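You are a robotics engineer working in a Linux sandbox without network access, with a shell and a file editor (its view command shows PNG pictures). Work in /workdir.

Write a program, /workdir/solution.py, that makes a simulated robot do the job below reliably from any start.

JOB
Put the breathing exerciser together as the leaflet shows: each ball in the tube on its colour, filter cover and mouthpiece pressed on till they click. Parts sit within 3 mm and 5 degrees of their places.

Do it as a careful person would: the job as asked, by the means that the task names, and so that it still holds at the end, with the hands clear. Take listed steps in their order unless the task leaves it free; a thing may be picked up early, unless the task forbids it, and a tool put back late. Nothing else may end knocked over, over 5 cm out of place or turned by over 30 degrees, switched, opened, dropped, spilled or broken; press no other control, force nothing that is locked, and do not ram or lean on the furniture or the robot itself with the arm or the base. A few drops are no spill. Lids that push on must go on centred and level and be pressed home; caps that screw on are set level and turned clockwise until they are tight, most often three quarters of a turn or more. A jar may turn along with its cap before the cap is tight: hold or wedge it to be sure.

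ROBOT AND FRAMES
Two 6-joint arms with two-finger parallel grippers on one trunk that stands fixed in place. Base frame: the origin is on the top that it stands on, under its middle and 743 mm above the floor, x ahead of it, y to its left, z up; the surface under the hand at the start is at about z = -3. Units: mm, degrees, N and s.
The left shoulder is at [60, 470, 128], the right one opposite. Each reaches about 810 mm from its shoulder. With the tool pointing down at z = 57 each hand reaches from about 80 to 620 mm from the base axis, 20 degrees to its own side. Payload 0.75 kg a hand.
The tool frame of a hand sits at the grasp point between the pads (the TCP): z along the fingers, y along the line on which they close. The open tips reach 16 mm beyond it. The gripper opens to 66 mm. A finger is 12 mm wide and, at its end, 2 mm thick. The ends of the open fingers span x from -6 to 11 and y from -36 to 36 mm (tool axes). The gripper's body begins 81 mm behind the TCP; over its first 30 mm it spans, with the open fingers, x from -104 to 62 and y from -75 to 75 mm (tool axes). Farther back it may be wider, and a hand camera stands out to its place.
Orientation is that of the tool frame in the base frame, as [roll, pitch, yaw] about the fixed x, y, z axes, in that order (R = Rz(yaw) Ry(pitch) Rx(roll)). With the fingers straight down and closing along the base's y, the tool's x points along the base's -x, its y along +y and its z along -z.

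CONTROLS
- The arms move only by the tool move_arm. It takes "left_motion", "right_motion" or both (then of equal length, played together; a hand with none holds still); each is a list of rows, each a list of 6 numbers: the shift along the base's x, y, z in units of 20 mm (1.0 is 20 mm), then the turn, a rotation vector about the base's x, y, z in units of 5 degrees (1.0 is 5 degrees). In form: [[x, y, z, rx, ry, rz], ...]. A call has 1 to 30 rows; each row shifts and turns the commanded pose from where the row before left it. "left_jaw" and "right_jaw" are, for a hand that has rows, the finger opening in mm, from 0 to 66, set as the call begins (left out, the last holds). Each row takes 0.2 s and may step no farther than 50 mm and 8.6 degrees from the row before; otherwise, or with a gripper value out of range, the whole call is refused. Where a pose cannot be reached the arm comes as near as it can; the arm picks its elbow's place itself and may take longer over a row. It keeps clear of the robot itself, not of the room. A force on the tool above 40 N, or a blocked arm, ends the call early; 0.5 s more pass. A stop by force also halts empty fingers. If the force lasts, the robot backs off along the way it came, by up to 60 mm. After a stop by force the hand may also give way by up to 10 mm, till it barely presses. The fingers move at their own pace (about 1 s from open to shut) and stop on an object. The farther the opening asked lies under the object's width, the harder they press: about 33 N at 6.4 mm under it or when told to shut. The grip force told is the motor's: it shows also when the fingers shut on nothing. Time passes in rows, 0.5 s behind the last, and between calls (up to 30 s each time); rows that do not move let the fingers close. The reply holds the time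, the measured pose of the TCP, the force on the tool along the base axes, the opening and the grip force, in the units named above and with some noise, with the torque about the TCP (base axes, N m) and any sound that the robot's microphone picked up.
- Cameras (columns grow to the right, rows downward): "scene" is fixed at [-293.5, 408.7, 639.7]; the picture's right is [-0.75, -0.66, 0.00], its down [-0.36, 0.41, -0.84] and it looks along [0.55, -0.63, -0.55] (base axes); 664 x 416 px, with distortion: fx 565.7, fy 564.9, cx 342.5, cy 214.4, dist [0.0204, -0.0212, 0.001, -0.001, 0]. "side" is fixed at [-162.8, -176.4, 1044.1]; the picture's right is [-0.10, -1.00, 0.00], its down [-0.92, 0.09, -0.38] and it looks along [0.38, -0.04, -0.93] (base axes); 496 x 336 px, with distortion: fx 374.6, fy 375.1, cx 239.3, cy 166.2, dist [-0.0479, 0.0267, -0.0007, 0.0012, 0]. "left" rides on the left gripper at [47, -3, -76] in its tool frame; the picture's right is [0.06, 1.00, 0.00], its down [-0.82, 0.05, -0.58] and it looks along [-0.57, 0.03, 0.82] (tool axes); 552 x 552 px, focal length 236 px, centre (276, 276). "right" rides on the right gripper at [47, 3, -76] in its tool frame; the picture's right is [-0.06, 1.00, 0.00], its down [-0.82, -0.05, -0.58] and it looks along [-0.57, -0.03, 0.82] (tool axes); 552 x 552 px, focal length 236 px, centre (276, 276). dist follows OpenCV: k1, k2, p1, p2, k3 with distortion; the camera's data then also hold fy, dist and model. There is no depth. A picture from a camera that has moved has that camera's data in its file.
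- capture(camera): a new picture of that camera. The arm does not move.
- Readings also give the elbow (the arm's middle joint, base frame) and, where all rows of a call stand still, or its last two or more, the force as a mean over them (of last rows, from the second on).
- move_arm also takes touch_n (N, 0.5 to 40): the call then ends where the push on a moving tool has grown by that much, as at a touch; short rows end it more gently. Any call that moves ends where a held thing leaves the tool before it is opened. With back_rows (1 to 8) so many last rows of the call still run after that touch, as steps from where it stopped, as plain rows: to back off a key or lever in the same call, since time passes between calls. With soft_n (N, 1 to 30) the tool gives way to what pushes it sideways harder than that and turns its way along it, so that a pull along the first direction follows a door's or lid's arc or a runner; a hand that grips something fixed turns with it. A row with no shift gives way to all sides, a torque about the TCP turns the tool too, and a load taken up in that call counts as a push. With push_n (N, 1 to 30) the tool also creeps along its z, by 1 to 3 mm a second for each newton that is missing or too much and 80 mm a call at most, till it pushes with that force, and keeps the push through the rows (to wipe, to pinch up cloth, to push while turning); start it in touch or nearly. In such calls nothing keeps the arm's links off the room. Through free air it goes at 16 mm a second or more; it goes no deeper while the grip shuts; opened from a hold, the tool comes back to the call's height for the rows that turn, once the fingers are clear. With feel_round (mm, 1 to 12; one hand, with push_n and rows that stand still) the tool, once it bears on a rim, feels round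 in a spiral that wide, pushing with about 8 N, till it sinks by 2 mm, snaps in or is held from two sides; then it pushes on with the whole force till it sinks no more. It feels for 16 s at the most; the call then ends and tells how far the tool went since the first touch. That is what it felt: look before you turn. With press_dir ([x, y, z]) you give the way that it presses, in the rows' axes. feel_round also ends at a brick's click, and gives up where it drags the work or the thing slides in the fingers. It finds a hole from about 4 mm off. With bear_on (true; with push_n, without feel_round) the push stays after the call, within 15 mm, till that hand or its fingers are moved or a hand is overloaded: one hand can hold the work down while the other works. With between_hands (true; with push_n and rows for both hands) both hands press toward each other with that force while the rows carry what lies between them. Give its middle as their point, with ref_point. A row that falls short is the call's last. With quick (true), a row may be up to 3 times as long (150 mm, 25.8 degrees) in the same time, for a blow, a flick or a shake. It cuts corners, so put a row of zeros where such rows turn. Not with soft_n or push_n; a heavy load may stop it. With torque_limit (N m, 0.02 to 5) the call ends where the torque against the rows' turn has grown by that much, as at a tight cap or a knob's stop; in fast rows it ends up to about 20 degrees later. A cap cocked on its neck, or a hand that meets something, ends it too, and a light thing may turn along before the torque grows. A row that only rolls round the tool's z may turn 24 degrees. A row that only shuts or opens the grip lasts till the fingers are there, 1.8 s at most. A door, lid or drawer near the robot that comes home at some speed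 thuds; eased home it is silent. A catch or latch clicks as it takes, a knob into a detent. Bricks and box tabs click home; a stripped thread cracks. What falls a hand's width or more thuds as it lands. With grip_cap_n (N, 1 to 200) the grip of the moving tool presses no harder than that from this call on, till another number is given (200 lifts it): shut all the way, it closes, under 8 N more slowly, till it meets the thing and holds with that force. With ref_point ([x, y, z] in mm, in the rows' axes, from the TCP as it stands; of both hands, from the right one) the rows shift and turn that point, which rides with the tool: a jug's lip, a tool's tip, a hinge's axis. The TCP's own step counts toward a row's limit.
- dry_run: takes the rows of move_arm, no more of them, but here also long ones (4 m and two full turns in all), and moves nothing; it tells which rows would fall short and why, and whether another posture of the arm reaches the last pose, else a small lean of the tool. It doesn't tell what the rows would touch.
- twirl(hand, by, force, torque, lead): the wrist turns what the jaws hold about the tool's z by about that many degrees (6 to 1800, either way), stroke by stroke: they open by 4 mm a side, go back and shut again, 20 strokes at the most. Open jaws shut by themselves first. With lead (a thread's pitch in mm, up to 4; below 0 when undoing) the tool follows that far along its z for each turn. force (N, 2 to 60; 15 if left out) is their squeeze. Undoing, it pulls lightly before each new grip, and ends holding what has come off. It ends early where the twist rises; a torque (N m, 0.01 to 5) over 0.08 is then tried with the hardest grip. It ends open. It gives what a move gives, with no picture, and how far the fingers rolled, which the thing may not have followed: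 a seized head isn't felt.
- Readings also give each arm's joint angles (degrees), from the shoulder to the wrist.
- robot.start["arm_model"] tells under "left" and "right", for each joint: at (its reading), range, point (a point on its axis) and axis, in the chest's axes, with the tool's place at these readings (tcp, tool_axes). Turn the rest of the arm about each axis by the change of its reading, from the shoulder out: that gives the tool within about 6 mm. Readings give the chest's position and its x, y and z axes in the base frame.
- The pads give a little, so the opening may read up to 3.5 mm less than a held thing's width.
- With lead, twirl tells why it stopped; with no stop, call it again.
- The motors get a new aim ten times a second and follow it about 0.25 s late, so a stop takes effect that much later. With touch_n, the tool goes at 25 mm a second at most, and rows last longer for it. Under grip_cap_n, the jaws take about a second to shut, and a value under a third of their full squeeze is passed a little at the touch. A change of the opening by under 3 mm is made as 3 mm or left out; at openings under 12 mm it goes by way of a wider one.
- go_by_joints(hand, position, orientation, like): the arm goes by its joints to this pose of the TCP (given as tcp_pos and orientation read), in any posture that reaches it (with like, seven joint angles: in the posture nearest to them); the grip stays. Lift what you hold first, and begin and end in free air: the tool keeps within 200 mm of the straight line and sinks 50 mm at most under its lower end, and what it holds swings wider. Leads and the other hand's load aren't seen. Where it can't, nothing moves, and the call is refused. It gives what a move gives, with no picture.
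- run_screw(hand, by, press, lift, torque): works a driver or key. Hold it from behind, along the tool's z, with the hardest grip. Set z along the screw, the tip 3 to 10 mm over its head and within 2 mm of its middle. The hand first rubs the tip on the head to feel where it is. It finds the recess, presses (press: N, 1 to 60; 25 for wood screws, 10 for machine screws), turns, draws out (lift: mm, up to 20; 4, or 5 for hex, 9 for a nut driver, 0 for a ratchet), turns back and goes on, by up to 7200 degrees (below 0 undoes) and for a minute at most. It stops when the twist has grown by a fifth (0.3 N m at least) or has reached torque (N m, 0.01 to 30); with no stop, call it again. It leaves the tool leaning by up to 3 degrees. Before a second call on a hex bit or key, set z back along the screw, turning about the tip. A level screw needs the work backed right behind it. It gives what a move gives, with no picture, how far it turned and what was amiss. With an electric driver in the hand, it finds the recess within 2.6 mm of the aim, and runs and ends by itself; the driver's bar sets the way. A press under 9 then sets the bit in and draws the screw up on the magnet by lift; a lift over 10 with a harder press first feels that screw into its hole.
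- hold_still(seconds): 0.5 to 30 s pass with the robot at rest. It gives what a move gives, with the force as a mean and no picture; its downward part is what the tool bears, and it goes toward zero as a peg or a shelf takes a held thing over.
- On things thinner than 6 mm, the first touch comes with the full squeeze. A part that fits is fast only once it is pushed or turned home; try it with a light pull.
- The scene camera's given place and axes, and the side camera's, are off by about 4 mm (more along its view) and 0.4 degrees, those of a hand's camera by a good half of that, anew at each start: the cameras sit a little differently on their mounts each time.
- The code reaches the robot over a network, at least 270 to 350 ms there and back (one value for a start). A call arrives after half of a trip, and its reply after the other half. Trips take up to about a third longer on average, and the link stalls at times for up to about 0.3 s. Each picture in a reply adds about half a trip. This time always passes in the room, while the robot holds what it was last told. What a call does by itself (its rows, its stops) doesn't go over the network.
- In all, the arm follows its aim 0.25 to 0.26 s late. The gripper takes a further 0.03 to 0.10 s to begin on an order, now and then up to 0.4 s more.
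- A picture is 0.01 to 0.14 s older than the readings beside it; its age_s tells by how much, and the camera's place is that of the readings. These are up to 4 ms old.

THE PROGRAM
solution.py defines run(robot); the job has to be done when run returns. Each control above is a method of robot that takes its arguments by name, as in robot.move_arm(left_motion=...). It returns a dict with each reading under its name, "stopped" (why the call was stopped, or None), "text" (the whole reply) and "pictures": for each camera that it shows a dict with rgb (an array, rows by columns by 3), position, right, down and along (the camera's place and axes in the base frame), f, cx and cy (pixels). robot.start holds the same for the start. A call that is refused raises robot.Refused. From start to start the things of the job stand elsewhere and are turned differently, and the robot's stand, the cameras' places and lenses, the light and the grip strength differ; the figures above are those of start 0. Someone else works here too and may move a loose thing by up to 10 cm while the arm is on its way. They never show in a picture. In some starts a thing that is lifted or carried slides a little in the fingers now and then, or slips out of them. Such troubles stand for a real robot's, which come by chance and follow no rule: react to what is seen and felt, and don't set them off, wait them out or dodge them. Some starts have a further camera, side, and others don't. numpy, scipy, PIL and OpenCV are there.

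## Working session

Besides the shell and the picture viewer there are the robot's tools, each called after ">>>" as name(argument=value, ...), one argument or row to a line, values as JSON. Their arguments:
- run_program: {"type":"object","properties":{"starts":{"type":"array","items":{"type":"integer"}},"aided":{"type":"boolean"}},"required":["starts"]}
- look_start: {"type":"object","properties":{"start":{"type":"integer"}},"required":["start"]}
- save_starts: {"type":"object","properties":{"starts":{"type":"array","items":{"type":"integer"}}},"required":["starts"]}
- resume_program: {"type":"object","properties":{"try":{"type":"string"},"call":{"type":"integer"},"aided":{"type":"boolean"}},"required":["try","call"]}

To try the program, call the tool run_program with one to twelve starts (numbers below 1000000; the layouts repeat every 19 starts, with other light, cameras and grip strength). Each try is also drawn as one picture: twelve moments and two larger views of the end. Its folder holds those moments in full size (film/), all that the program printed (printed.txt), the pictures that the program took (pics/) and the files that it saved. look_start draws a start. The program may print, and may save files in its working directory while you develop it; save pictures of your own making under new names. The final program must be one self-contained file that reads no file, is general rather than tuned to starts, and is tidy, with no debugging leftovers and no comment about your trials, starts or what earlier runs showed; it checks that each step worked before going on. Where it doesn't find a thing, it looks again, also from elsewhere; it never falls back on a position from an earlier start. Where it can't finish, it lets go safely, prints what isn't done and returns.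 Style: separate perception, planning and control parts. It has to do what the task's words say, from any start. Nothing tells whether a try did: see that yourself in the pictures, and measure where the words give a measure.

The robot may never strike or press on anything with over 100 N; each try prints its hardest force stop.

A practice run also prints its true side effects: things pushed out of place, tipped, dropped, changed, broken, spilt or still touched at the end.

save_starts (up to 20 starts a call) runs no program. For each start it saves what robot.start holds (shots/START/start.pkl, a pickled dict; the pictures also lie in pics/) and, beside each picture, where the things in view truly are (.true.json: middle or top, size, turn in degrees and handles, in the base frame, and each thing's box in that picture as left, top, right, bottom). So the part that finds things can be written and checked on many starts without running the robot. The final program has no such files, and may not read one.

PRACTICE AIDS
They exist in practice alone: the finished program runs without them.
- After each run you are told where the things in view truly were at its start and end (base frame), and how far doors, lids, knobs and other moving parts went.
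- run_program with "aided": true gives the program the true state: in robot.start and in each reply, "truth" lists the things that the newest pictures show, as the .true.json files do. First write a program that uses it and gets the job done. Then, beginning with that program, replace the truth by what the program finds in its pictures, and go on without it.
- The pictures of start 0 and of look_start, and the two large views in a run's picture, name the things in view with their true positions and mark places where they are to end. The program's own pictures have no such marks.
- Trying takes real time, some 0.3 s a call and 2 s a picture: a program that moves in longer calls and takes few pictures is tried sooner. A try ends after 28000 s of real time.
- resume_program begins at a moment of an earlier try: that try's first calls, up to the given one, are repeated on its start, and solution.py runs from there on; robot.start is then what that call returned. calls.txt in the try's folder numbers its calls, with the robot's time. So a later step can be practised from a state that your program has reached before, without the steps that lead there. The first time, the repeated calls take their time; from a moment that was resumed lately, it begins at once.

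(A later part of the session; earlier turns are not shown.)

```bash
cd /workdir; grep "refresh\|PICK\|SETBACK\|INJECT" runs/025_start37/dev.txt | awk '/INJECT bridge/{n=1} n' | cut -c1-260 | head -20; echo; awk '/PUSH mouthpiece True/{n=1} n' runs/025_start35/dev.txt | cut -c1-150 | head -60
```

```text
[250   406] INJECT bridge [ 277.4 -102.2  173.7]
[250   406] SETBACK the bridge was dropped on purpose
[262   422] refresh 5.8s base[188.  -10.4  11.3]t0 drying board[409.  250.5   9.3]t1 filter[343.7  51.1  10.8]t0 filter cover[359.9  -7.8  20.5]t0 bridge[ 353.5 -207.8   10.9]t0
[262   422] PICK bridge right cost 1.0 [ 353.5 -207.8   10.9] -> [213.8   6.7 111.3] tilt 0 0 held [ 3.7  0.  28. ]
[326   513] PICK filter right cost 2.0 [343.7  51.1  10.8] -> [142.8 -75.   22.7] tilt 20 20 held [10.7 -0.  31.3]
[342   539] INJECT filter [172.3 -88.8 111.2]
[342   539] SETBACK the filter was dropped on purpose
[354   557] refresh 3.1s base[188.1 -10.7  11.8]t0 drying board[409.1 250.3   9.6]t1 filter cover[359.7  -7.9  21. ]t0 filter[ 164.1 -205.    11.3]t90
[354   557] PICK filter right cost 104.6 [ 164.1 -205.    11.3] -> [ 170.  -200.    11.8] tilt 0 0 held [24.2  0.  12. ]
[376   595] PICK filter right cost 3.4 [ 170.  -200.    11.8] -> [142.6 -74.6  22.7] tilt 40 50 held [19.4  0.  25.2]
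[412   641] PICK filter cover right cost 1.8 [359.7  -7.9  21. ] -> [142.5 -75.6  32.8] tilt 20 20 held [10.2  0.  25.9]
[427   665] INJECT filter cover [230.9 -78.3 175.4]
[427   665] SETBACK the filter cover was dropped on purpose
[439   682] refresh 11.3s base[188.1 -10.6  11.8]t0 drying board[408.9 249.3  10.5]t1 filter cover[341.6 -10.   18.4]t90
[439   682] PICK filter cover right cost 104.3 [341.6 -10.   18.4] -> [350.  -20.   20.1] tilt 0 0 held [-15.3   0.    8. ]
[467   735] PICK filter cover right cost 3.0 [350.  -20.   20.1] -> [142.4 -74.4  32.4] tilt 40 50 held [18.3  0.  20.2]
[557   894] refresh 5.0s base[187.1 -15.   13.3]t0 drying board[408.1 249.   10.5]t1
[603   987] refresh 5.9s base[187.3 -15.1  13.4]t0 drying board[408.  249.   10.6]t0 mouthpiece[ 153.6 -373.2   13. ]t93
[649  1083] refresh 1.6s base[187.2 -15.   13.4]t0 drying board[408.3 248.8  10.6]t0 mouthpiece[ 153.5 -373.3   12.3]t93
[695  1174] refresh 1.7s base[187.1 -15.   13.3]t0 drying board[408.1 249.   10.8]t0 mouthpiece[ 153.6 -373.3   13. ]t93

[730  1207]   PUSH mouthpiece True short 5.4 [-0.4  0. ] 14
[731  1209]     sink/press 3.5 [173.5  21.9  85.4] F [-0.5  2.1  3.6] gap 22.4
[732  1212]     sink/press 3.5 [173.6  21.9  85.4] F [-1.1  0.7  5.2] gap 22.4
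[733  1214]     sink/press 3.5 [173.6  21.8  85.3] F [0.9 4.4 8.6] gap 22.4
[734  1216]     sink/press 3.5 [173.6  21.5  85.4] F [ 0.4  3.5 11.4] gap 22.4
[735  1218]     sink/press 3.5 [173.6  21.3  85.3] F [ 0.8  4.2 15.7] gap 22.4
[736  1220]     sink/press 3.5 [172.9  20.4  84.9] F [-0.7  5.6 19.1] gap 22.4
[737  1222]     sink/press 3.5 [172.9  20.3  84.8] F [ 0.2  6.4 22.5] gap 22.4
[738  1224]     sink/press 3.5 [173.   20.2  84.8] F [-0.4  6.9 24.9] gap 22.4
[739  1226]     sink/press 3.5 [172.8  19.9  84.7] F [-0.1 10.6 29.7] gap 22.4
[740  1228]     sink/press 3.5 [172.4  18.3  83.3] F [ 0.8 10.3 27.3] gap 22.4
[741  1230]   TEXT ['heard: snap', 'stopped in row 5 (right hand): the held thing left the tool; the commanded pose is now the measured one']
[741  1230] SETBACK a move ended early: stopped in row 5 (right hand): the held thing left the tool; the commanded pose is now the measured one
[742  1231]   gap 39.0 38.9 0.1
[744  1234]   fit exerciser  [256.9  41.   60.7] d [ 0.8  0.3 -0.5] [-0.2 -0.2 -0. ] 0.75
[744  1234]   fit mouthpiece  [178.1  30.3  66.1] d [-1.  -1.3  2.5] [ 1.9 -2.3  0.1] 0.90
[744  1234]   SEEN mouthpiece [-0.  -0.5  2.5  1.9 -2.3  0.1]
[744  1234]   HOME mouthpiece True
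[745  1241]   travel right [259.7  16.5 205.9] err [-0.3 -1.1 -3.2  0.3  0.1  0.2] 0.1s
[747  1245]   travel right [ 121.5 -131.2  355.2] err [-0.7  0.4 -0.   0.2  0.1 -0.1] 0.0s
[749  1248]   travel right [ 351.1 -138.9  341.8] err [ 1.2 -2.5 -4.  -0.2 -0.3 -0.3] 0.0s
[751  1251]   travel right [192.5 -58.3 342.8] err [-3.2  1.8  0.3  0.4  0.4 -0.2] 0.0s
[753  1254]   travel right [283.5 -69.  336.8] err [ 0.2 -1.2 -0.9  0.  -0.3 -0.2] 0.0s
[754  1254] refresh 1.0s base[257.1  41.5  12.5]t0 drying board[492.6 257.8   9.6]t1
[754  1254]   SEEN tube on green [-5.1 -0.8  1.  -2.4  2.6 -0. ]
[754  1254]   HOME tube on green True
[754  1254]   SEEN tube on red [-0.4  0.3 -0.1 -0.6  1.5  0.1]
[754  1254]   HOME tube on red True
[754  1254]   SEEN tube on yellow [ 4.1  2.4  0.4  3.1 -1.9  0. ]
[754  1254]   HOME tube on yellow True
[754  1254]   SEEN bridge [-0.  -0.1  0.4  0.4  0.2  0. ]
[754  1254]   HOME bridge True
[754  1254]   SEEN filter cover [ 0.3 -0.8  2.1 -0.1  0.3 -0. ]
[754  1254]   HOME filter cover True
[754  1254]   SEEN mouthpiece [ 0.6 -0.5  3.   1.6 -1.8 -0.1]
[754  1254]   HOME mouthpiece True
[754  1254]   UNSEEN [] 2.5s
[755  1260]   travel right [ 260. -470.  300.] err [ 2.6 -0.   1.   0.1 -0.4  0. ] 0.0s
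[755  1260] END cpu 164.06845648
```

```bash
cd /workdir && ls && wc -l src/*.py && cat src/k_job.py
```

```text
__pycache__
build.sh
exp
mont.py
pics
runs
shots
solution.py
src
start0
tmp
    91 src/a_geometry.py
    82 src/b_arm_model.py
   257 src/c_shapes.py
   102 src/d_views.py
   169 src/e_calibration.py
   115 src/f_fitting.py
   201 src/g_search.py
   157 src/h_world.py
   460 src/i_planning.py
   236 src/j_control.py
   407 src/k_job.py
  2277 total
# ======================================================================================
# The job
# ======================================================================================

# Where the right hand looks round from, and mirrored the left: x, y, z, then in degrees the
# tool's yaw, its lean and the heading of that lean. A hand waits at the first while idle.
SURVEY = [(260, -470, 300, 0, 0, 0), (250, -400, 170, 100, 20, -20),
          (330, -540, 300, 70, 20, -90), (480, -470, 300, 130, 20, 10),
          (480, -330, 300, -40, 20, 90), (440, -170, 300, 20, 25, 30),
          (320, -280, 400, 60, 35, 50), (330, -150, 300, 120, 30, -10),
          (220, -170, 300, -10, 20, 130), (240, -60, 170, 20, 15, 100),
          (220, -230, 180, 70, 0, 0)]
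# Where a part is aimed, from its seat as seen, in one try after another.
AIM_OFFSETS = np.array([(0, 0), (0, 0), (1, 0), (-0.5, 0.9), (-0.5, -0.9), (-1.3, 0), (0.6, 1.1),
                        (0.6, -1.1), (2, 0), (-1, 1.7), (-1, -1.7)])
# How many moves, the failed ones included, are spent on the job at most.
PATIENCE = 45


def survey_poses(hand):
    side = 1 if hand == "right" else -1
    x, y, z, yaw, lean, heading = (np.array(SURVEY) * [1, side, 1, side * DEG, DEG, side * DEG]).T
    return (shift(x, y, z) @ turn(Z, heading) @ turn(Y, -lean) @ turn(Z, yaw - heading)
            @ turn(Y, np.pi))


class Job:
    def __init__(self, robot):
        self.arms = {hand: Arm(robot, hand) for hand in HANDS}
        self.models = {hand: arm.model for hand, arm in self.arms.items()}
        self.working, self.transfer = self.arms["left"], None
        # Seats that a part was lowered on, that clicked, and that looked empty at the end.
        self.attempted, self.clicked, self.doubted = [], [], []
        self.world = World()

    # ---- Looking

    def survey(self):
        """Looks over the table with both hands, calibrates them and finds everything."""
        tours = {hand: self.models[hand].joints(survey_poses(hand)) for hand in HANDS}
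        for hand, arm in self.arms.items():
            drawn_in = np.r_[arm.joints[0], tours[hand][0, 1:]]
            arm.swing_through(drawn_in, tours[hand][0])
        views = []
        for hand in HANDS[::-1]:
            arm = self.arms[hand]
            for joints in np.roll(tours[hand], -1, 0):
                with suppress(Setback):
                    arm.swing_through(joints)
                views.append(arm.look())
            locate_mount(views[-len(SURVEY):])
        self.understand(views)

    def understand(self, views):
        self.world.find_fixtures(views, Calibration(views, self.models).solve())
        self.world.find_missing(views, slack=5, askew=False)
        move = self.world.level()
        for model in self.models.values():
            model.move_by(move)
        for view in views:
            view.locate()
        self.world.refresh(views)

    def look(self, arm):
        """Takes a view, and finds from it how a held part sits in the fingers."""
        view = arm.look()
        self.world.carried = arm.held and arm.held.shape
        if arm.held:
            arm.held = part_in_fingers(arm.held, view, self.world.things())
        return view

    def look_from(self, arm, tools):
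        """Views from those of the tool poses that the arm can get to."""
        views = []
        for tool in tools:
            with suppress(NoWay):
                self.travel(arm, tool)
                views.append(self.look(arm))
        return views

    def look_round(self, place):
        """Views of a place from several sides."""
        arm = self.working
        if not arm.held:
            arm = self.take_turn(min(HANDS, key=lambda hand: norm(SHOULDER[hand] - place)
                                     - 150 * (hand == arm.hand)))
        return self.look_from(arm, lookouts(arm.model, place, hand_spheres(arm.gap, arm.held),
                                            self.world.things()))

    def look_everywhere(self):
        return [view for hand in HANDS
                for view in self.look_from(self.take_turn(hand), survey_poses(hand))]

    def locate(self, thing, views, reach):
        if not self.world.track(thing, views, reach):
            raise Setback(f"the {thing.shape.name} isn't where it was")

    def unseen(self, seats):
        """Those of the seats in which a look from several sides doesn't show the part."""
        views = self.look_round(self.world.base.middle)
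        self.world.refresh(views)
        if not self.world.of_shape(BASE):
            raise Setback("the base isn't where it was")
        return [seat for seat in seats if not self.world.sits_home(seat, views)]

    def check_tubes(self):
        """Makes sure that the bridge hasn't drawn a tube out, as it was lifted off them."""
        places = [seat.place for seat in self.unseen(STEPS[0])]
        self.world.seated = [seat for seat in self.world.seated if seat.place not in places]
        if places:
            raise Setback("a tube has left its seat")

    def ball_shows(self, seat):
        """Whether a look down its tube shows a ball; None if neither hand can look there."""
        ball = self.world.in_seat(seat)
        for arm in sorted(self.arms.values(), key=lambda arm: arm is not self.working):
            tool = bore_lookout(arm.model, arm.tool, arm.gap, ball, self.world.things())
            if tool is not None:
                for view in self.look_from(self.take_turn(arm.hand), [tool]):
                    return shows_ball(ball, view)
        return None

    # ---- Moving

    def travel(self, arm, tool):
        goal = arm.model.joints(tool)
        plan = joint_margin(goal) > -9 * DEG and plan_path(
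            arm.model, arm.joints, goal, hand_spheres(arm.gap, arm.held), self.world.things())
        if not plan:
            raise NoWay("there is no free way")
        path, rooms = plan
        arm.follow(path, np.clip(1.1 * ndimage.minimum_filter1d(rooms, 7), 12, 40))

    def park(self, arm):
        waiting = survey_poses(arm.hand)[0]
        if norm(arm.tool[:3, 3] - waiting[:3, 3]) > 60:
            self.travel(arm, waiting)

    def take_turn(self, hand):
        """The arm of that hand, once the other one is out of its way."""
        if self.working is not self.arms[hand]:
            self.park(self.working)
            self.working = self.arms[hand]
        return self.working

    # ---- Handling parts

    def pick(self, arm, transfer):
        part, hold = transfer.part, transfer.held.hold
        part.tried += (transfer.pick[:3, Z],)
        self.travel(arm, transfer.pick @ shift(z=-STAND_OFF))
        arm.set_gap(hold.opening)
        self.locate(part, [self.look(arm)], 10)
        arm.go_straight(aligned(transfer.pick, transfer.held, part) @ shift(z=-32))
        self.locate(part, [self.look(arm)], 4)
        grasp = off_ground(aligned(transfer.pick, transfer.held, part), hold.opening,
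                           ground_under(part, self.world.things(but=part)))
        arm.home_in(grasp, (PAD_X, 0, TIP_Z), grasp[:3, Z], 1.0)
        arm.set_gap(hold.width - 9)
        arm.held = transfer.held
        if not arm.grips:
            self.let_go(arm, hold)
            raise Setback(f"the fingers missed the {part.shape.name}")
        self.world.loose.remove(part)
        arm.go_straight(shift(z=LIFT) @ arm.tool, pace=8)
        self.look(arm)

    def let_go(self, arm, hold):
        arm.held = None
        arm.set_gap(np.clip(arm.gap + 8, hold.opening, 66))
        try:
            arm.go_straight(arm.tool @ shift(z=-STAND_OFF), pace=10)
        except NoWay:
            arm.go_straight(shift(z=STAND_OFF) @ arm.tool, pace=10)

    def set_down(self, arm, transfer):
        def above(height):
            return shift(z=height) @ aligned(transfer.place, arm.held, transfer.target)

        self.travel(arm, above(LIFT))
        self.look(arm)
        arm.home_in(above(2), arm.held.middle, -UP, 1.5)
        arm.sink(above(0), arm.held.middle, 5)
        arm.ease()
        self.world.loose.append(transfer.target)
        self.let_go(arm, arm.held.hold)

    def line_up(self, arm, tool, seat, offset):
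        """Brings the held part to just above the mouth of its seat.

        Returns how far beside the seat it is aimed, or None if the base is no longer there.
        """
        def above(height):
            return shift(*offset, height + seat.depth) @ aligned(
                tool, arm.held, self.world.in_seat(seat, seat.drop))

        tools = base_lookouts(arm.model, arm.gap, arm.held, above(HOVER), self.world)
        if not self.world.track(self.world.base, self.look_from(arm, tools), 6):
            return None
        if norm(arm.tool[:3, 3] - above(HOVER)[:3, 3]) > 12:
            self.travel(arm, above(HOVER))
        arm.go_straight(above(HOVER / 2), pace=8)
        view = self.look(arm)
        if seat.shape is MOUTHPIECE:
            offset = offset + self.world.spigot_offset(seat, view)
        arm.home_in(above(1.5), arm.held.pose[:3, 3], -UP, 1.5 if seat.drop else 0.6)
        return offset

    def insert(self, arm, seat, offset):
        """Lowers the held part into its seat, or lifts it again if it doesn't go in.

        A part that gets pressed home afterwards need only have entered.
        """
        home, arm.clicked = self.world.in_seat(seat), False
        self.attempted.append(seat)
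        arm.sink(shift(*offset) @ aligned(arm.tool, arm.held, home), arm.held.pose[:3, 3], 7.5)
        for _ in range(5):
            if 2.5 < arm.height_over(home) < seat.depth - 3 and norm(arm.force) < 18:
                arm.press(home.middle, 3)
        deepest = arm.height_over(home)
        arm.ease()
        risen = max(arm.height_over(home) - deepest, 0)
        self.look(arm)
        short = arm.height_over(home)
        if arm.clicked or short - risen < (8 if seat.ledge else 6 if seat.shape is BRIDGE else 3):
            return True
        arm.go_straight(shift(z=seat.depth + HOVER - short) @ arm.tool, pace=4)
        return False

    def click_on(self, arm, seat):
        """Presses the held part till it clicks. If the fingers slide, they go on to its ledge."""
        home, arm.held = self.world.in_seat(seat), None
        over_ledge = self.world.in_seat(seat, seat.ledge + 5).pose[:3, 3]
        arm.press_until_click(home.middle, 6)
        for _ in range(2):
            if not arm.clicked:
                arm.set_gap(HOLDS[seat.shape].opening)
                arm.go_straight(tips_at(arm.tool, over_ledge), pace=4)
                arm.set_gap(0)
                arm.press_until_click(home.middle, 12)
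        if arm.clicked:
            self.clicked.append(seat)

    def tamp(self, arm, bridge):
        """Presses the bridge down over both outer tubes, with the shut fingertips."""
        start = arm.tool
        arm.set_gap(0)
        for spot in apply(bridge.pose, grid((-45, 45), [0], [BRIDGE.height])):
            tool = tamping_pose(arm.model, start, spot, self.world.things())
            if tool is not None:
                self.travel(arm, shift(z=HOVER) @ tool)
                arm.go_straight(shift(z=HOVER / 2) @ tool, pace=4)
                arm.sink(tool, (PAD_X, 0, TIP_Z), 9)
                arm.ease()
                arm.go_straight(shift(z=HOVER) @ tool, pace=6)
        self.travel(arm, start)
        arm.set_gap(66)

    def install(self, arm, transfer, seat):
        for offset in AIM_OFFSETS:
            if seat.shape is BRIDGE and seat in self.attempted:
                self.check_tubes()
            aim = self.line_up(arm, transfer.place, seat, offset)
            if aim is None:
                transfer = self.follow_base(arm, transfer, seat)
            elif seat.drop or self.insert(arm, seat, aim):
                break
        else:
            raise Setback(f"the {seat.name} doesn't go home")
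        self.world.seated.append(seat)
        with suppress(Setback):
            self.click_on(arm, seat) if seat.ledge else arm.ease()
        self.let_go(arm, HOLDS[seat.shape])
        if seat.shape is BRIDGE:
            self.tamp(arm, self.world.in_seat(seat))
        self.confirm(arm, seat)

    def follow_base(self, arm, transfer, seat):
        """Finds the base anew, and the way to bring the held part to it."""
        self.world.refresh(self.look_round(self.world.base.middle))
        transfer = self.world.of_shape(BASE) and redirect(
            arm.model, transfer, [self.world.in_seat(seat, seat.drop)], seat.depth + HOVER,
            self.world.things())
        if not transfer:
            raise Setback("the base has gone out of this hand's reach")
        return transfer

    def confirm(self, arm, seat):
        """Checks by sight that a part that was let go sits in its seat."""
        world = self.world
        if seat.drop:
            if self.ball_shows(seat) is False:
                world.seated.remove(seat)
                raise Setback(f"the {seat.name} isn't in its tube")
            return
        views = [self.look(arm)]
        world.track(world.base, views, 4)
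        if world.sits_home(seat, views):
            return
        views = self.look_round(world.in_seat(seat).middle)
        world.track(world.base, views, 10)
        if not (world.sits_home(seat, views) or seat in self.clicked):
            world.loose += filter(None, [world.seen_at(seat, views)])
            world.seated.remove(seat)
            raise Setback(f"the {seat.name} doesn't sit in its place")

    def put_aside(self, arm, transfer):
        """Sets the held part down on free table, as it lay or upright."""
        part, things = transfer.part, self.world.things()
        places = resting_places(part.shape, free_spots(part.middle, things, 3),
                                part.shape.rests[:2] + [part.rest], things)
        places += [] if overlaps(part, things) else [part]
        aside = redirect(arm.model, transfer, places, LIFT, things)
        self.set_down(arm, aside or replace(transfer, target=part, place=transfer.pick))

    # ---- The course of the job

    def advance(self, seats):
        """Makes the easiest move toward filling one of the seats.

        A part that has eluded the fingers three times is sought afresh.
        """
        transfer, seat = plan_move(self.models, self.world, seats)
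        if transfer and len(transfer.part.tried) >= 3:
            self.world.loose.remove(transfer.part)
            transfer = None
        if not transfer:
            self.seek(seats)
            return
        arm, self.transfer = self.take_turn(transfer.hand), transfer
        self.pick(arm, transfer)
        if seat:
            self.install(arm, transfer, seat)
        else:
            self.set_down(arm, transfer)
            if transfer.held.hold.tilt:
                self.world.loose.remove(transfer.target)
                self.recover()

    def seek(self, seats):
        """Looks for the missing parts: down the tubes for balls, or else all over the table."""
        world = self.world
        filled = [seat for seat in seats if seat.drop and world.of_shape(BASE)
                  and not world.of_shape(seat.shape) and self.ball_shows(seat)]
        world.seated += filled
        if not filled:
            world.refresh(self.look_everywhere())

    def free_hand(self):
        """Sets down what the working hand holds, and lifts it clear."""
        arm = self.working
        for _ in range(3):
            with suppress(Setback):
                if arm.held:
                    self.put_aside(arm, self.transfer)
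        with suppress(Setback):
            arm.held = None
            if arm.squeezes:
                arm.set_gap(min(arm.gap + 15, 66))
            self.travel(arm, shift(z=max(10, TUBE.height + 40 - arm.tool[Z, 3])) @ arm.tool)
            arm.set_gap(66)

    def recover(self):
        """Frees the working hand, and looks at what has become of the things there."""
        place = (self.working.tool @ shift(z=50))[:3, 3]
        self.free_hand()
        with suppress(Setback):
            self.world.refresh(self.look_round(place))

    def assemble(self):
        self.survey()
        for _ in range(PATIENCE):
            try:
                if not self.world.due_seats():
                    self.doubted = self.unseen([seat for seat in self.world.seated
                                                if not seat.drop and seat.shape is not FILTER])
                    return
                self.advance(self.world.due_seats())
            except Setback as setback:
                print(f"Looking again: {setback}.")
                self.recover()

    def shortfalls(self):
        for seat in itertools.chain(*STEPS):
            if seat not in self.world.seated:
                yield f"the {seat.name} isn't in its place"
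            elif seat in self.doubted:
                yield f"the {seat.name} was put on, but doesn't show in its place"
            elif seat.ledge and seat not in self.clicked:
                yield f"the {seat.name} is pressed on, but no click was heard"

    def withdraw(self):
        if self.working.held or self.working.squeezes:
            self.free_hand()
        with suppress(Setback):
            self.park(self.working)


def run(robot):
    job = Job(robot)
    try:
        job.assemble()
    except Exception as trouble:
        print(f"Giving up: {trouble!r}.")
    job.withdraw()
    shortfalls = "; ".join(job.shortfalls())
    print(f"Not done: {shortfalls}." if shortfalls else "The exerciser is put together.")
```

```bash
cd /workdir && cat src/j_control.py
```

```text
# ======================================================================================
# Control
# ======================================================================================

class Setback(Exception):
    """A step didn't go as planned."""


class NoWay(Setback):
    """The arm can't get to a pose, and hasn't moved."""


def tool_reading(reply, hand):
    angles = Rotation.from_euler("xyz", reply[hand + "_orientation"], degrees=True)
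    return make_pose(angles.as_matrix(), reply[hand + "_tcp_pos"])


class Arm:
    """Moves one arm, making up for the friction and sag of its joints."""

    ROW_UNITS = np.array([20.0] * 3 + [5 * DEG] * 3)
    # How far the command leads each joint to bear the arm, and how much more to move it:
    # a constant part, and a part for each 100 mm of the hand's lever about that joint.
    SAG = DEG * np.array([(0, 0.3, 0, 0, 0, 0), (0, 0.28, 0.16, 0.44, 0.29, 0)])
    FRICTION = DEG * np.array([(0.14, 0.04, 0.2, 0.13, 0.15, 0.13), (0, 0.15, 0.07, 0, 0, 0)])
    LEAD_AT_REST = DEG * np.array([0, -0.72, -0.44, 0, 0, 0])
    # N mm for a radian.
    STIFFNESS = 1e3 * np.array([43, 265, 227, 78, 55, 10.4])

    def __init__(self, robot, hand):
        self.robot, self.hand, self.reply = robot, hand, robot.start
        reading = tool_reading(robot.start, hand)
        self.model = ArmModel(hand, inverse(reading) @ picture_pose(robot.start["pictures"][hand]))
        self.ideal = ArmModel(hand)
        self.joints, self.trim = nominal_joints(hand, reading), np.zeros(6)
        self.command = self.joints + self.LEAD_AT_REST
        self.held = None
        self.clicked = False

    @property
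    def tool(self):
        return self.model.tool(self.joints)

    @property
    def gap(self):
        return self.reply[self.hand + "_finger_gap"]

    @property
    def force(self):
        return np.array(self.reply[self.hand + "_wrist_force"])

    @property
    def squeezes(self):
        return self.reply[self.hand + "_grasp_force"] > 3

    @property
    def grips(self):
        """Whether the held part is still between the fingers."""
        return (-4.5 < self.gap - self.held.hold.width < 7
                and "left the tool" not in str(self.reply["stopped"]))

    def height_over(self, target):
        return Thing(self.held.shape, self.tool @ self.held.pose).lowest - target.lowest

    def look(self):
        picture = self.robot.capture(camera=self.hand)["pictures"][self.hand]
        view = View(picture, self.model, self.gap)
        self.joints = view.joints
        return view

    def send(self, commands, **options):
        """Plays joint commands, each in as few rows as it needs."""
        if not np.isfinite(commands).all():
            raise NoWay("the arm can't reach there")
        commands = np.vstack([self.legal_rows(*pair)
                              for pair in itertools.pairwise([self.command, *commands])])
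        for first in range(0, len(commands), 30):
            chunk = commands[first:first + 30]
            poses = self.ideal.tool(np.vstack([self.command, chunk]))
            rows = step_between(poses[:-1], poses[1:]) / self.ROW_UNITS
            try:
                self.reply = self.robot.move_arm(**{self.hand + "_motion": rows.round(6).tolist()},
                                                 **options)
            except self.robot.Refused as refusal:
                raise Setback(f"a move was refused: {refusal}") from refusal
            self.command = chunk[-1]
            self.check_reply()

    def check_reply(self):
        self.joints = nominal_joints(self.hand, tool_reading(self.reply, self.hand))
        self.clicked |= any(sound in str(self.reply.get("heard")) for sound in ("click", "snap"))
        hitch = self.reply["stopped"] or ("out of reach" in self.reply["text"] and "it fell short")
        if hitch:
            self.command = self.joints + self.leads(self.joints)[0]
        if self.held and not self.grips:
            name, self.held = self.held.shape.name, None
            raise Setback(f"the {name} slipped out")
        if hitch:
            raise Setback(f"a move ended early: {hitch}")

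    def set_gap(self, gap):
        self.send([self.command], **{self.hand + "_jaw": float(gap)})

    def follow(self, path, pace=40.0):
        """Goes through close-set joint positions at up to pace mm a row, easing in and out."""
        start, path = self.joints, np.vstack([self.joints, path])
        poses = self.ideal.tool(path)
        steps = step_between(poses[:-1], poses[1:])
        rows = np.r_[0, np.cumsum(np.maximum(norm(steps[:, :3]) / pace,
                                             norm(steps[:, 3:]) / (7.5 * DEG)))]
        count = int(rows[-1] + 1.0) + (rows[-1] > 2)
        shares = np.ones(count)
        if count > 3:
            shares[[0, -1]] = 0.5
        marks = np.cumsum(shares) / shares.sum() * rows[-1]
        goals = np.array([np.interp(marks, rows, column) for column in path.T]).T
        tension, commands = self.tension(), []
        for goal, move in zip(goals, np.diff(np.vstack([start, goals]), axis=0)):
            tension += (np.sign(move) - tension) * np.minimum(abs(move) / (0.15 * DEG), 1)
            self.trim *= np.exp(-abs(move).max() / (60 * DEG))
            sag, friction = self.leads(goal)
            commands.append(goal + sag + tension * friction)
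        self.send(commands)
        self.learn_trim(self.joints - (goals[-2] if count > 1 else start), tension)

    def swing_through(self, *postures):
        self.follow(np.vstack([joint_line(*pair)
                               for pair in itertools.pairwise([self.joints, *postures])]))

    def go_straight(self, goal, pace=15.0):
        step = step_between(self.tool, goal)
        shares = np.linspace(0, 1, 2 + int(norm(step[:3]) / 10))[1:, None]
        path = self.model.joints(nudge(self.tool, shares * step))
        if joint_margin(path).min() < -9 * DEG or abs(path - self.joints).max() > 90 * DEG:
            raise NoWay("the arm can't reach there")
        self.follow(path, pace)

    def leads(self, joints):
        """The lead at which each joint floats, and how far from that its friction holds it."""
        weight = apply(self.ideal.tool(joints), np.array([(0, 0, -110)]))[0]
        lever = self.ideal.jacobian(joints, weight)[Z] / 100
        return (self.SAG[0] + self.SAG[1] * lever + self.trim,
                self.FRICTION[0] + self.FRICTION[1] * abs(lever))

    def tension(self):
        """How near each joint is to sliding: -1 backward, 1 forward."""
        sag, friction = self.leads(self.joints)
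        return np.clip((self.command - self.joints - sag) / friction, -1, 1)

    def slack(self, direction):
        """How much farther the command must lead each joint for it to move that way."""
        return self.leads(self.joints)[1] * (1 - direction * self.tension())

    def learn_trim(self, moved, driven):
        sag, friction = self.leads(self.joints)
        surplus = self.command - self.joints - sag
        sliding = moved * np.sign(driven) > 0.08 * DEG
        self.trim += surplus - np.where(sliding, friction * np.sign(moved),
                                        np.clip(surplus, -friction, friction))

    def legal_rows(self, start, end):
        step = step_between(self.ideal.tool(start), self.ideal.tool(end))
        count = 1 + int(max(norm(step[:3]) / 49, norm(step[3:]) / (8.5 * DEG)))
        return np.linspace(start, end, count + 1)[1:]

    def inch(self, step, point, direction):
        """Makes a small step with a point of the tool, minding errors along direction least.

        It prefers the joints that needn't turn back through their friction.
        """
        weights = np.diag([1, 1, 1] + [0.7 / DEG] * 3)
        weights[:3, :3] -= 0.6 * np.outer(direction, direction)
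        effect = weights @ self.model.jacobian(self.joints, (self.tool @ shift(*point))[:3, 3])
        signs = np.array([[1], [-1]])
        lever, slack = norm(effect.T), self.slack(signs)
        effort = lever * (0.03 + 0.1 * np.sqrt(slack * lever))
        moves = nnls(np.vstack([np.hstack([effect, -effect]), np.diag(effort.ravel())]),
                     np.r_[weights @ step, np.zeros(12)])[0].reshape(2, 6)
        drive = (signs * (moves + np.minimum(0.6 * slack, 3 * moves))).sum(0)
        self.send([self.command + drive])
        return drive

    def home_in(self, goal, point, direction, tolerance):
        """Brings a point of the tool to its goal along a direction, in ever smaller steps."""
        for attempt in range(20):
            error = step_between(self.tool @ shift(*point), goal @ shift(*point))
            ahead = error[:3] @ direction
            aside = np.hypot(norm(error[:3] - ahead * direction), 0.4 * norm(error[3:]) / DEG)
            if abs(ahead) < 0.5 + tolerance and aside < tolerance:
                return
            keep = 0 if ahead < 3 * tolerance and aside < 2 * tolerance else 0.35 * ahead
            error[:3] -= direction * max(keep, min(ahead - 0.5, aside - tolerance), 0)
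            before = self.joints
            drive = self.inch(error, point, direction)
            if norm(self.force) > 22:
                self.ease()
                raise Setback("the hand met something")
            self.learn_trim(self.joints - before, drive)
            tolerance += 0.1 * (attempt > 3)

    def sink(self, goal, point, force):
        """Lowers a point of the tool to its goal and a little beyond, or until it bears a force."""
        start = self.tool[Z, 3]
        for _ in range(30):
            error = step_between(self.tool @ shift(*point), goal @ shift(*point))
            if error[Z] > 4:
                return
            sunk = start - self.tool[Z, 3]
            error *= 0.8 if sunk < 5 else 0.3
            error[Z] = -1.5 if sunk < 5 else -2.5
            self.inch(error, point, -UP)
            if self.force[Z] > force or norm(self.force) > 25:
                return

    def press(self, point, force):
        """Adds a downward force through a point, by way of the joints' springiness.

        The call lingers, since a click between two calls isn't heard.
        """
        torques = self.model.jacobian(self.joints, point)[Z] * -force
        self.send([self.command + torques / self.STIFFNESS] * 6)

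    def press_until_click(self, point, travel):
        """Presses ever harder until something clicks or the hand has sunk by travel mm."""
        floor = self.tool[Z, 3] - travel
        for _ in range(16):
            if self.clicked or norm(self.force) > 32 or self.tool[Z, 3] < floor:
                break
            self.press(point, 3.5)
        self.ease()

    def ease(self):
        """Stops pressing."""
        self.send([self.joints + self.leads(self.joints)[0]])
```

```bash
cd /workdir && cat src/h_world.py
```

```text
class World:
    """What is known of the table. Once it is levelled, the table's top is at z = 0."""

    def __init__(self):
        self.fixtures = ([Thing(MAST, np.eye(4))]
                         + [Thing(PEDESTAL, shift(*SHOULDER[hand][:2])) for hand in HANDS])
        self.loose = []
        self.seated = []
        self.carried = None

    def of_shape(self, shape):
        return [thing for thing in self.loose if thing.shape is shape]

    @property
    def base(self):
        return self.of_shape(BASE)[0]

    def in_seat(self, seat, raised=0.0):
        return Thing(seat.shape, self.base.pose @ shift(*seat.place) @ shift(z=raised))

    def things(self, but=None):
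        assembled = [self.in_seat(seat) for seat in self.seated if self.of_shape(BASE)]
        return self.fixtures + assembled + [thing for thing in self.loose if thing is not but]

    def find_fixtures(self, views, points):
        stand = find_leaflet(points, views)
        self.fixtures += [stand] if stand else []
        for pot in ColourMap(views).candidates(POT, POT.rests[0], self.fixtures, 1):
            self.fixtures.append(Thing(PLANT, pot.pose))

    def due_seats(self):
        """The empty seats of the first step that isn't finished."""
        empty = ([seat for seat in step if seat not in self.seated] for step in STEPS)
        return next(filter(None, empty), [])

    def open_seats(self, shape):
        """The empty seats for a shape, if its turn has come and a part would show in them."""
        return [seat for seat in self.due_seats()
                if seat.shape is shape and not seat.drop and self.of_shape(BASE)]

    def find_missing(self, views, slack, askew):
        colours = ColourMap(views)
        for shape, count in INVENTORY.items():
            count -= len(self.of_shape(shape)) + sum(seat.shape is shape for seat in self.seated)
            count -= shape is self.carried
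            if count > 0:
                guessed = [*guesses(shape, colours, self.things(), count),
                           *map(self.in_seat, self.open_seats(shape))]
                self.loose += search(guessed, views, self.things(), count, slack, askew)

    def track(self, thing, views, reach):
        """Updates a thing from new views. Tells if it is there, or None if they don't show it."""
        others = self.things(but=thing)
        views = best_views(thing, views, others, 5)
        if not views or colour_share(thing, views, others) is None:
            return None
        if thing.shape is BASE:
            whole = Thing(assembly(tuple(self.seated)), thing.pose)
            apart = [other for other in self.fixtures + self.loose if other is not thing]
            fitted, support = fit(whole, views, [8, 8, 1, 0.2, 0.2, 8], reach, apart)
            rating = support * (colour_share(Thing(BASE, fitted.pose), views, others) or 0)
        else:
            # One view says little about the height of a tube or a ball.
            slack = 0.15 if thing.shape in (TUBE, *BALLS.values()) and len(views) == 1 else 1
            fitted, rating = fit_resting(thing, views, others, reach, slack)
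        if rating < 0.7 * LEAST_RATING[thing.shape]:
            return False
        thing.pose = fitted.pose
        return True

    def seen_at(self, seat, views):
        """The part of a filled seat as the views show it at or near its place, or None."""
        home = self.in_seat(seat)
        others = [other for other in self.things() if norm(other.middle - home.middle) > 12]
        views = best_views(home, views, others, 4)
        seen, support = fit(home, views, [2, 2, 4, 3, 3, 1], 5, others)
        if support > 0.4 and (seat.shape is TUBE or (colour_share(seen, views, others) or 0) > 0.4):
            return seen
        return None

    def sits_home(self, seat, views):
        seen = self.seen_at(seat, views)
        return seen is not None and coincide(seen, self.in_seat(seat))

    def spigot_offset(self, seat, view):
        """How far beside the mouthpiece's seat a close view shows the cover that it goes on."""
        cover = Thing(COVER, self.in_seat(seat, -COVER_SHOULDER).pose)
        seen, support = fit(cover, [view], [2, 2, 1, 0.5, 0.5, 1], 2.5)
        return (seen.middle - cover.middle)[:2] * (support > 0.5)

    def refresh(self, views):
        """Follows what has moved and finds what was lost, be it askew or in its seat."""
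        self.loose = [thing for thing in self.loose if self.track(thing, views, 6) is not False]
        self.find_missing(views, slack=1.5, askew=True)
        for part in list(self.loose):
            for seat in self.open_seats(part.shape):
                if not seat.ledge and coincide(part, self.in_seat(seat)):
                    self.loose.remove(part)
                    self.seated.append(seat)

    def level(self):
        """Moves everything so that the things' feet lie at z = 0, and returns that move."""
        places = np.array([[*thing.middle[:2], 1] for thing in self.loose]).reshape(-1, 3)
        heights = np.array([thing.lowest - ground_under(thing, self.things(but=thing))
                            if thing.shape.is_round else thing.pose[Z, 3] for thing in self.loose])
        weights = np.ones(len(heights))
        for _ in range(8):
            plane = np.linalg.solve((places.T * weights) @ places + np.diag([5e3, 5e3, 1e-2]),
                                    (places.T * weights) @ heights)
            weights = 1 / (1 + (places @ plane - heights) ** 2)
        move = nudge(np.eye(4), [0, 0, -plane[2], -plane[1], plane[0], 0])
        for thing in self.loose + self.fixtures[3:]:
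            thing.pose = move @ thing.pose
        for thing in self.loose:
            thing.pose = steadied(thing, ground_under(thing, self.things(but=thing)))
        return move


def coincide(thing, other):
    return (norm(thing.middle - other.middle) < 4
            and abs(thing.pose[:3, Z] @ other.pose[:3, Z]) > np.cos(7 * DEG))


def steadied(thing, ground):
    """The pose nearest to a thing's in which it rests on level ground of the given height."""
    rest, about = thing.rest, make_pose(position=thing.middle)
    rise = ground + Thing(thing.shape, rest).middle[Z] - thing.middle[Z]
    step = np.r_[rise * UP, swing(thing.pose[:3, :3] @ rest[Z, :3], UP)]
    return nudge(about, step) @ inverse(about) @ thing.pose


def part_in_fingers(held, view, others):
    """A held part's pose in the tool frame as the view shows it. The view learns what it hides.

    A tube whose foot is behind another tube can't be made out, and keeps its pose.
    """
    tool = view.model.tool(view.joints)
    expected = Thing(held.shape, tool @ held.pose)
    pads = tool @ shift(PAD_X, 0, TIP_Z - held.hold.lead)
    near, near_support = fit(expected, [view], [2, 0.3, 2, 1, 3, 1], 4, others, pads)
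    far, far_support = fit(expected, [view], [6, 0.3, 6, 1, 12, 1], 12, others, pads)
    seen = max((0.4, expected), (near_support, near), (far_support - 0.05, far),
               key=lambda pair: pair[0])[1]
    tubes = [other for other in others if other.shape is TUBE]
    if held.shape is TUBE and not unhidden(expected.pose[None, :3, 3], view.pose[:3, 3], tubes)[0]:
        seen = expected
    view.blank_out(seen)
    return replace(held, pose=inverse(tool) @ seen.pose)


def shows_ball(ball, view):
    """Whether a view down a tube shows the ball at its foot."""
    span = np.linspace(-5, 5, 7)
    labels = view.labels_at(ball.middle + grid(span, span, [5]))
    return bool(np.mean(labels == LABEL[ball.shape.colour]) > 0.3)
```

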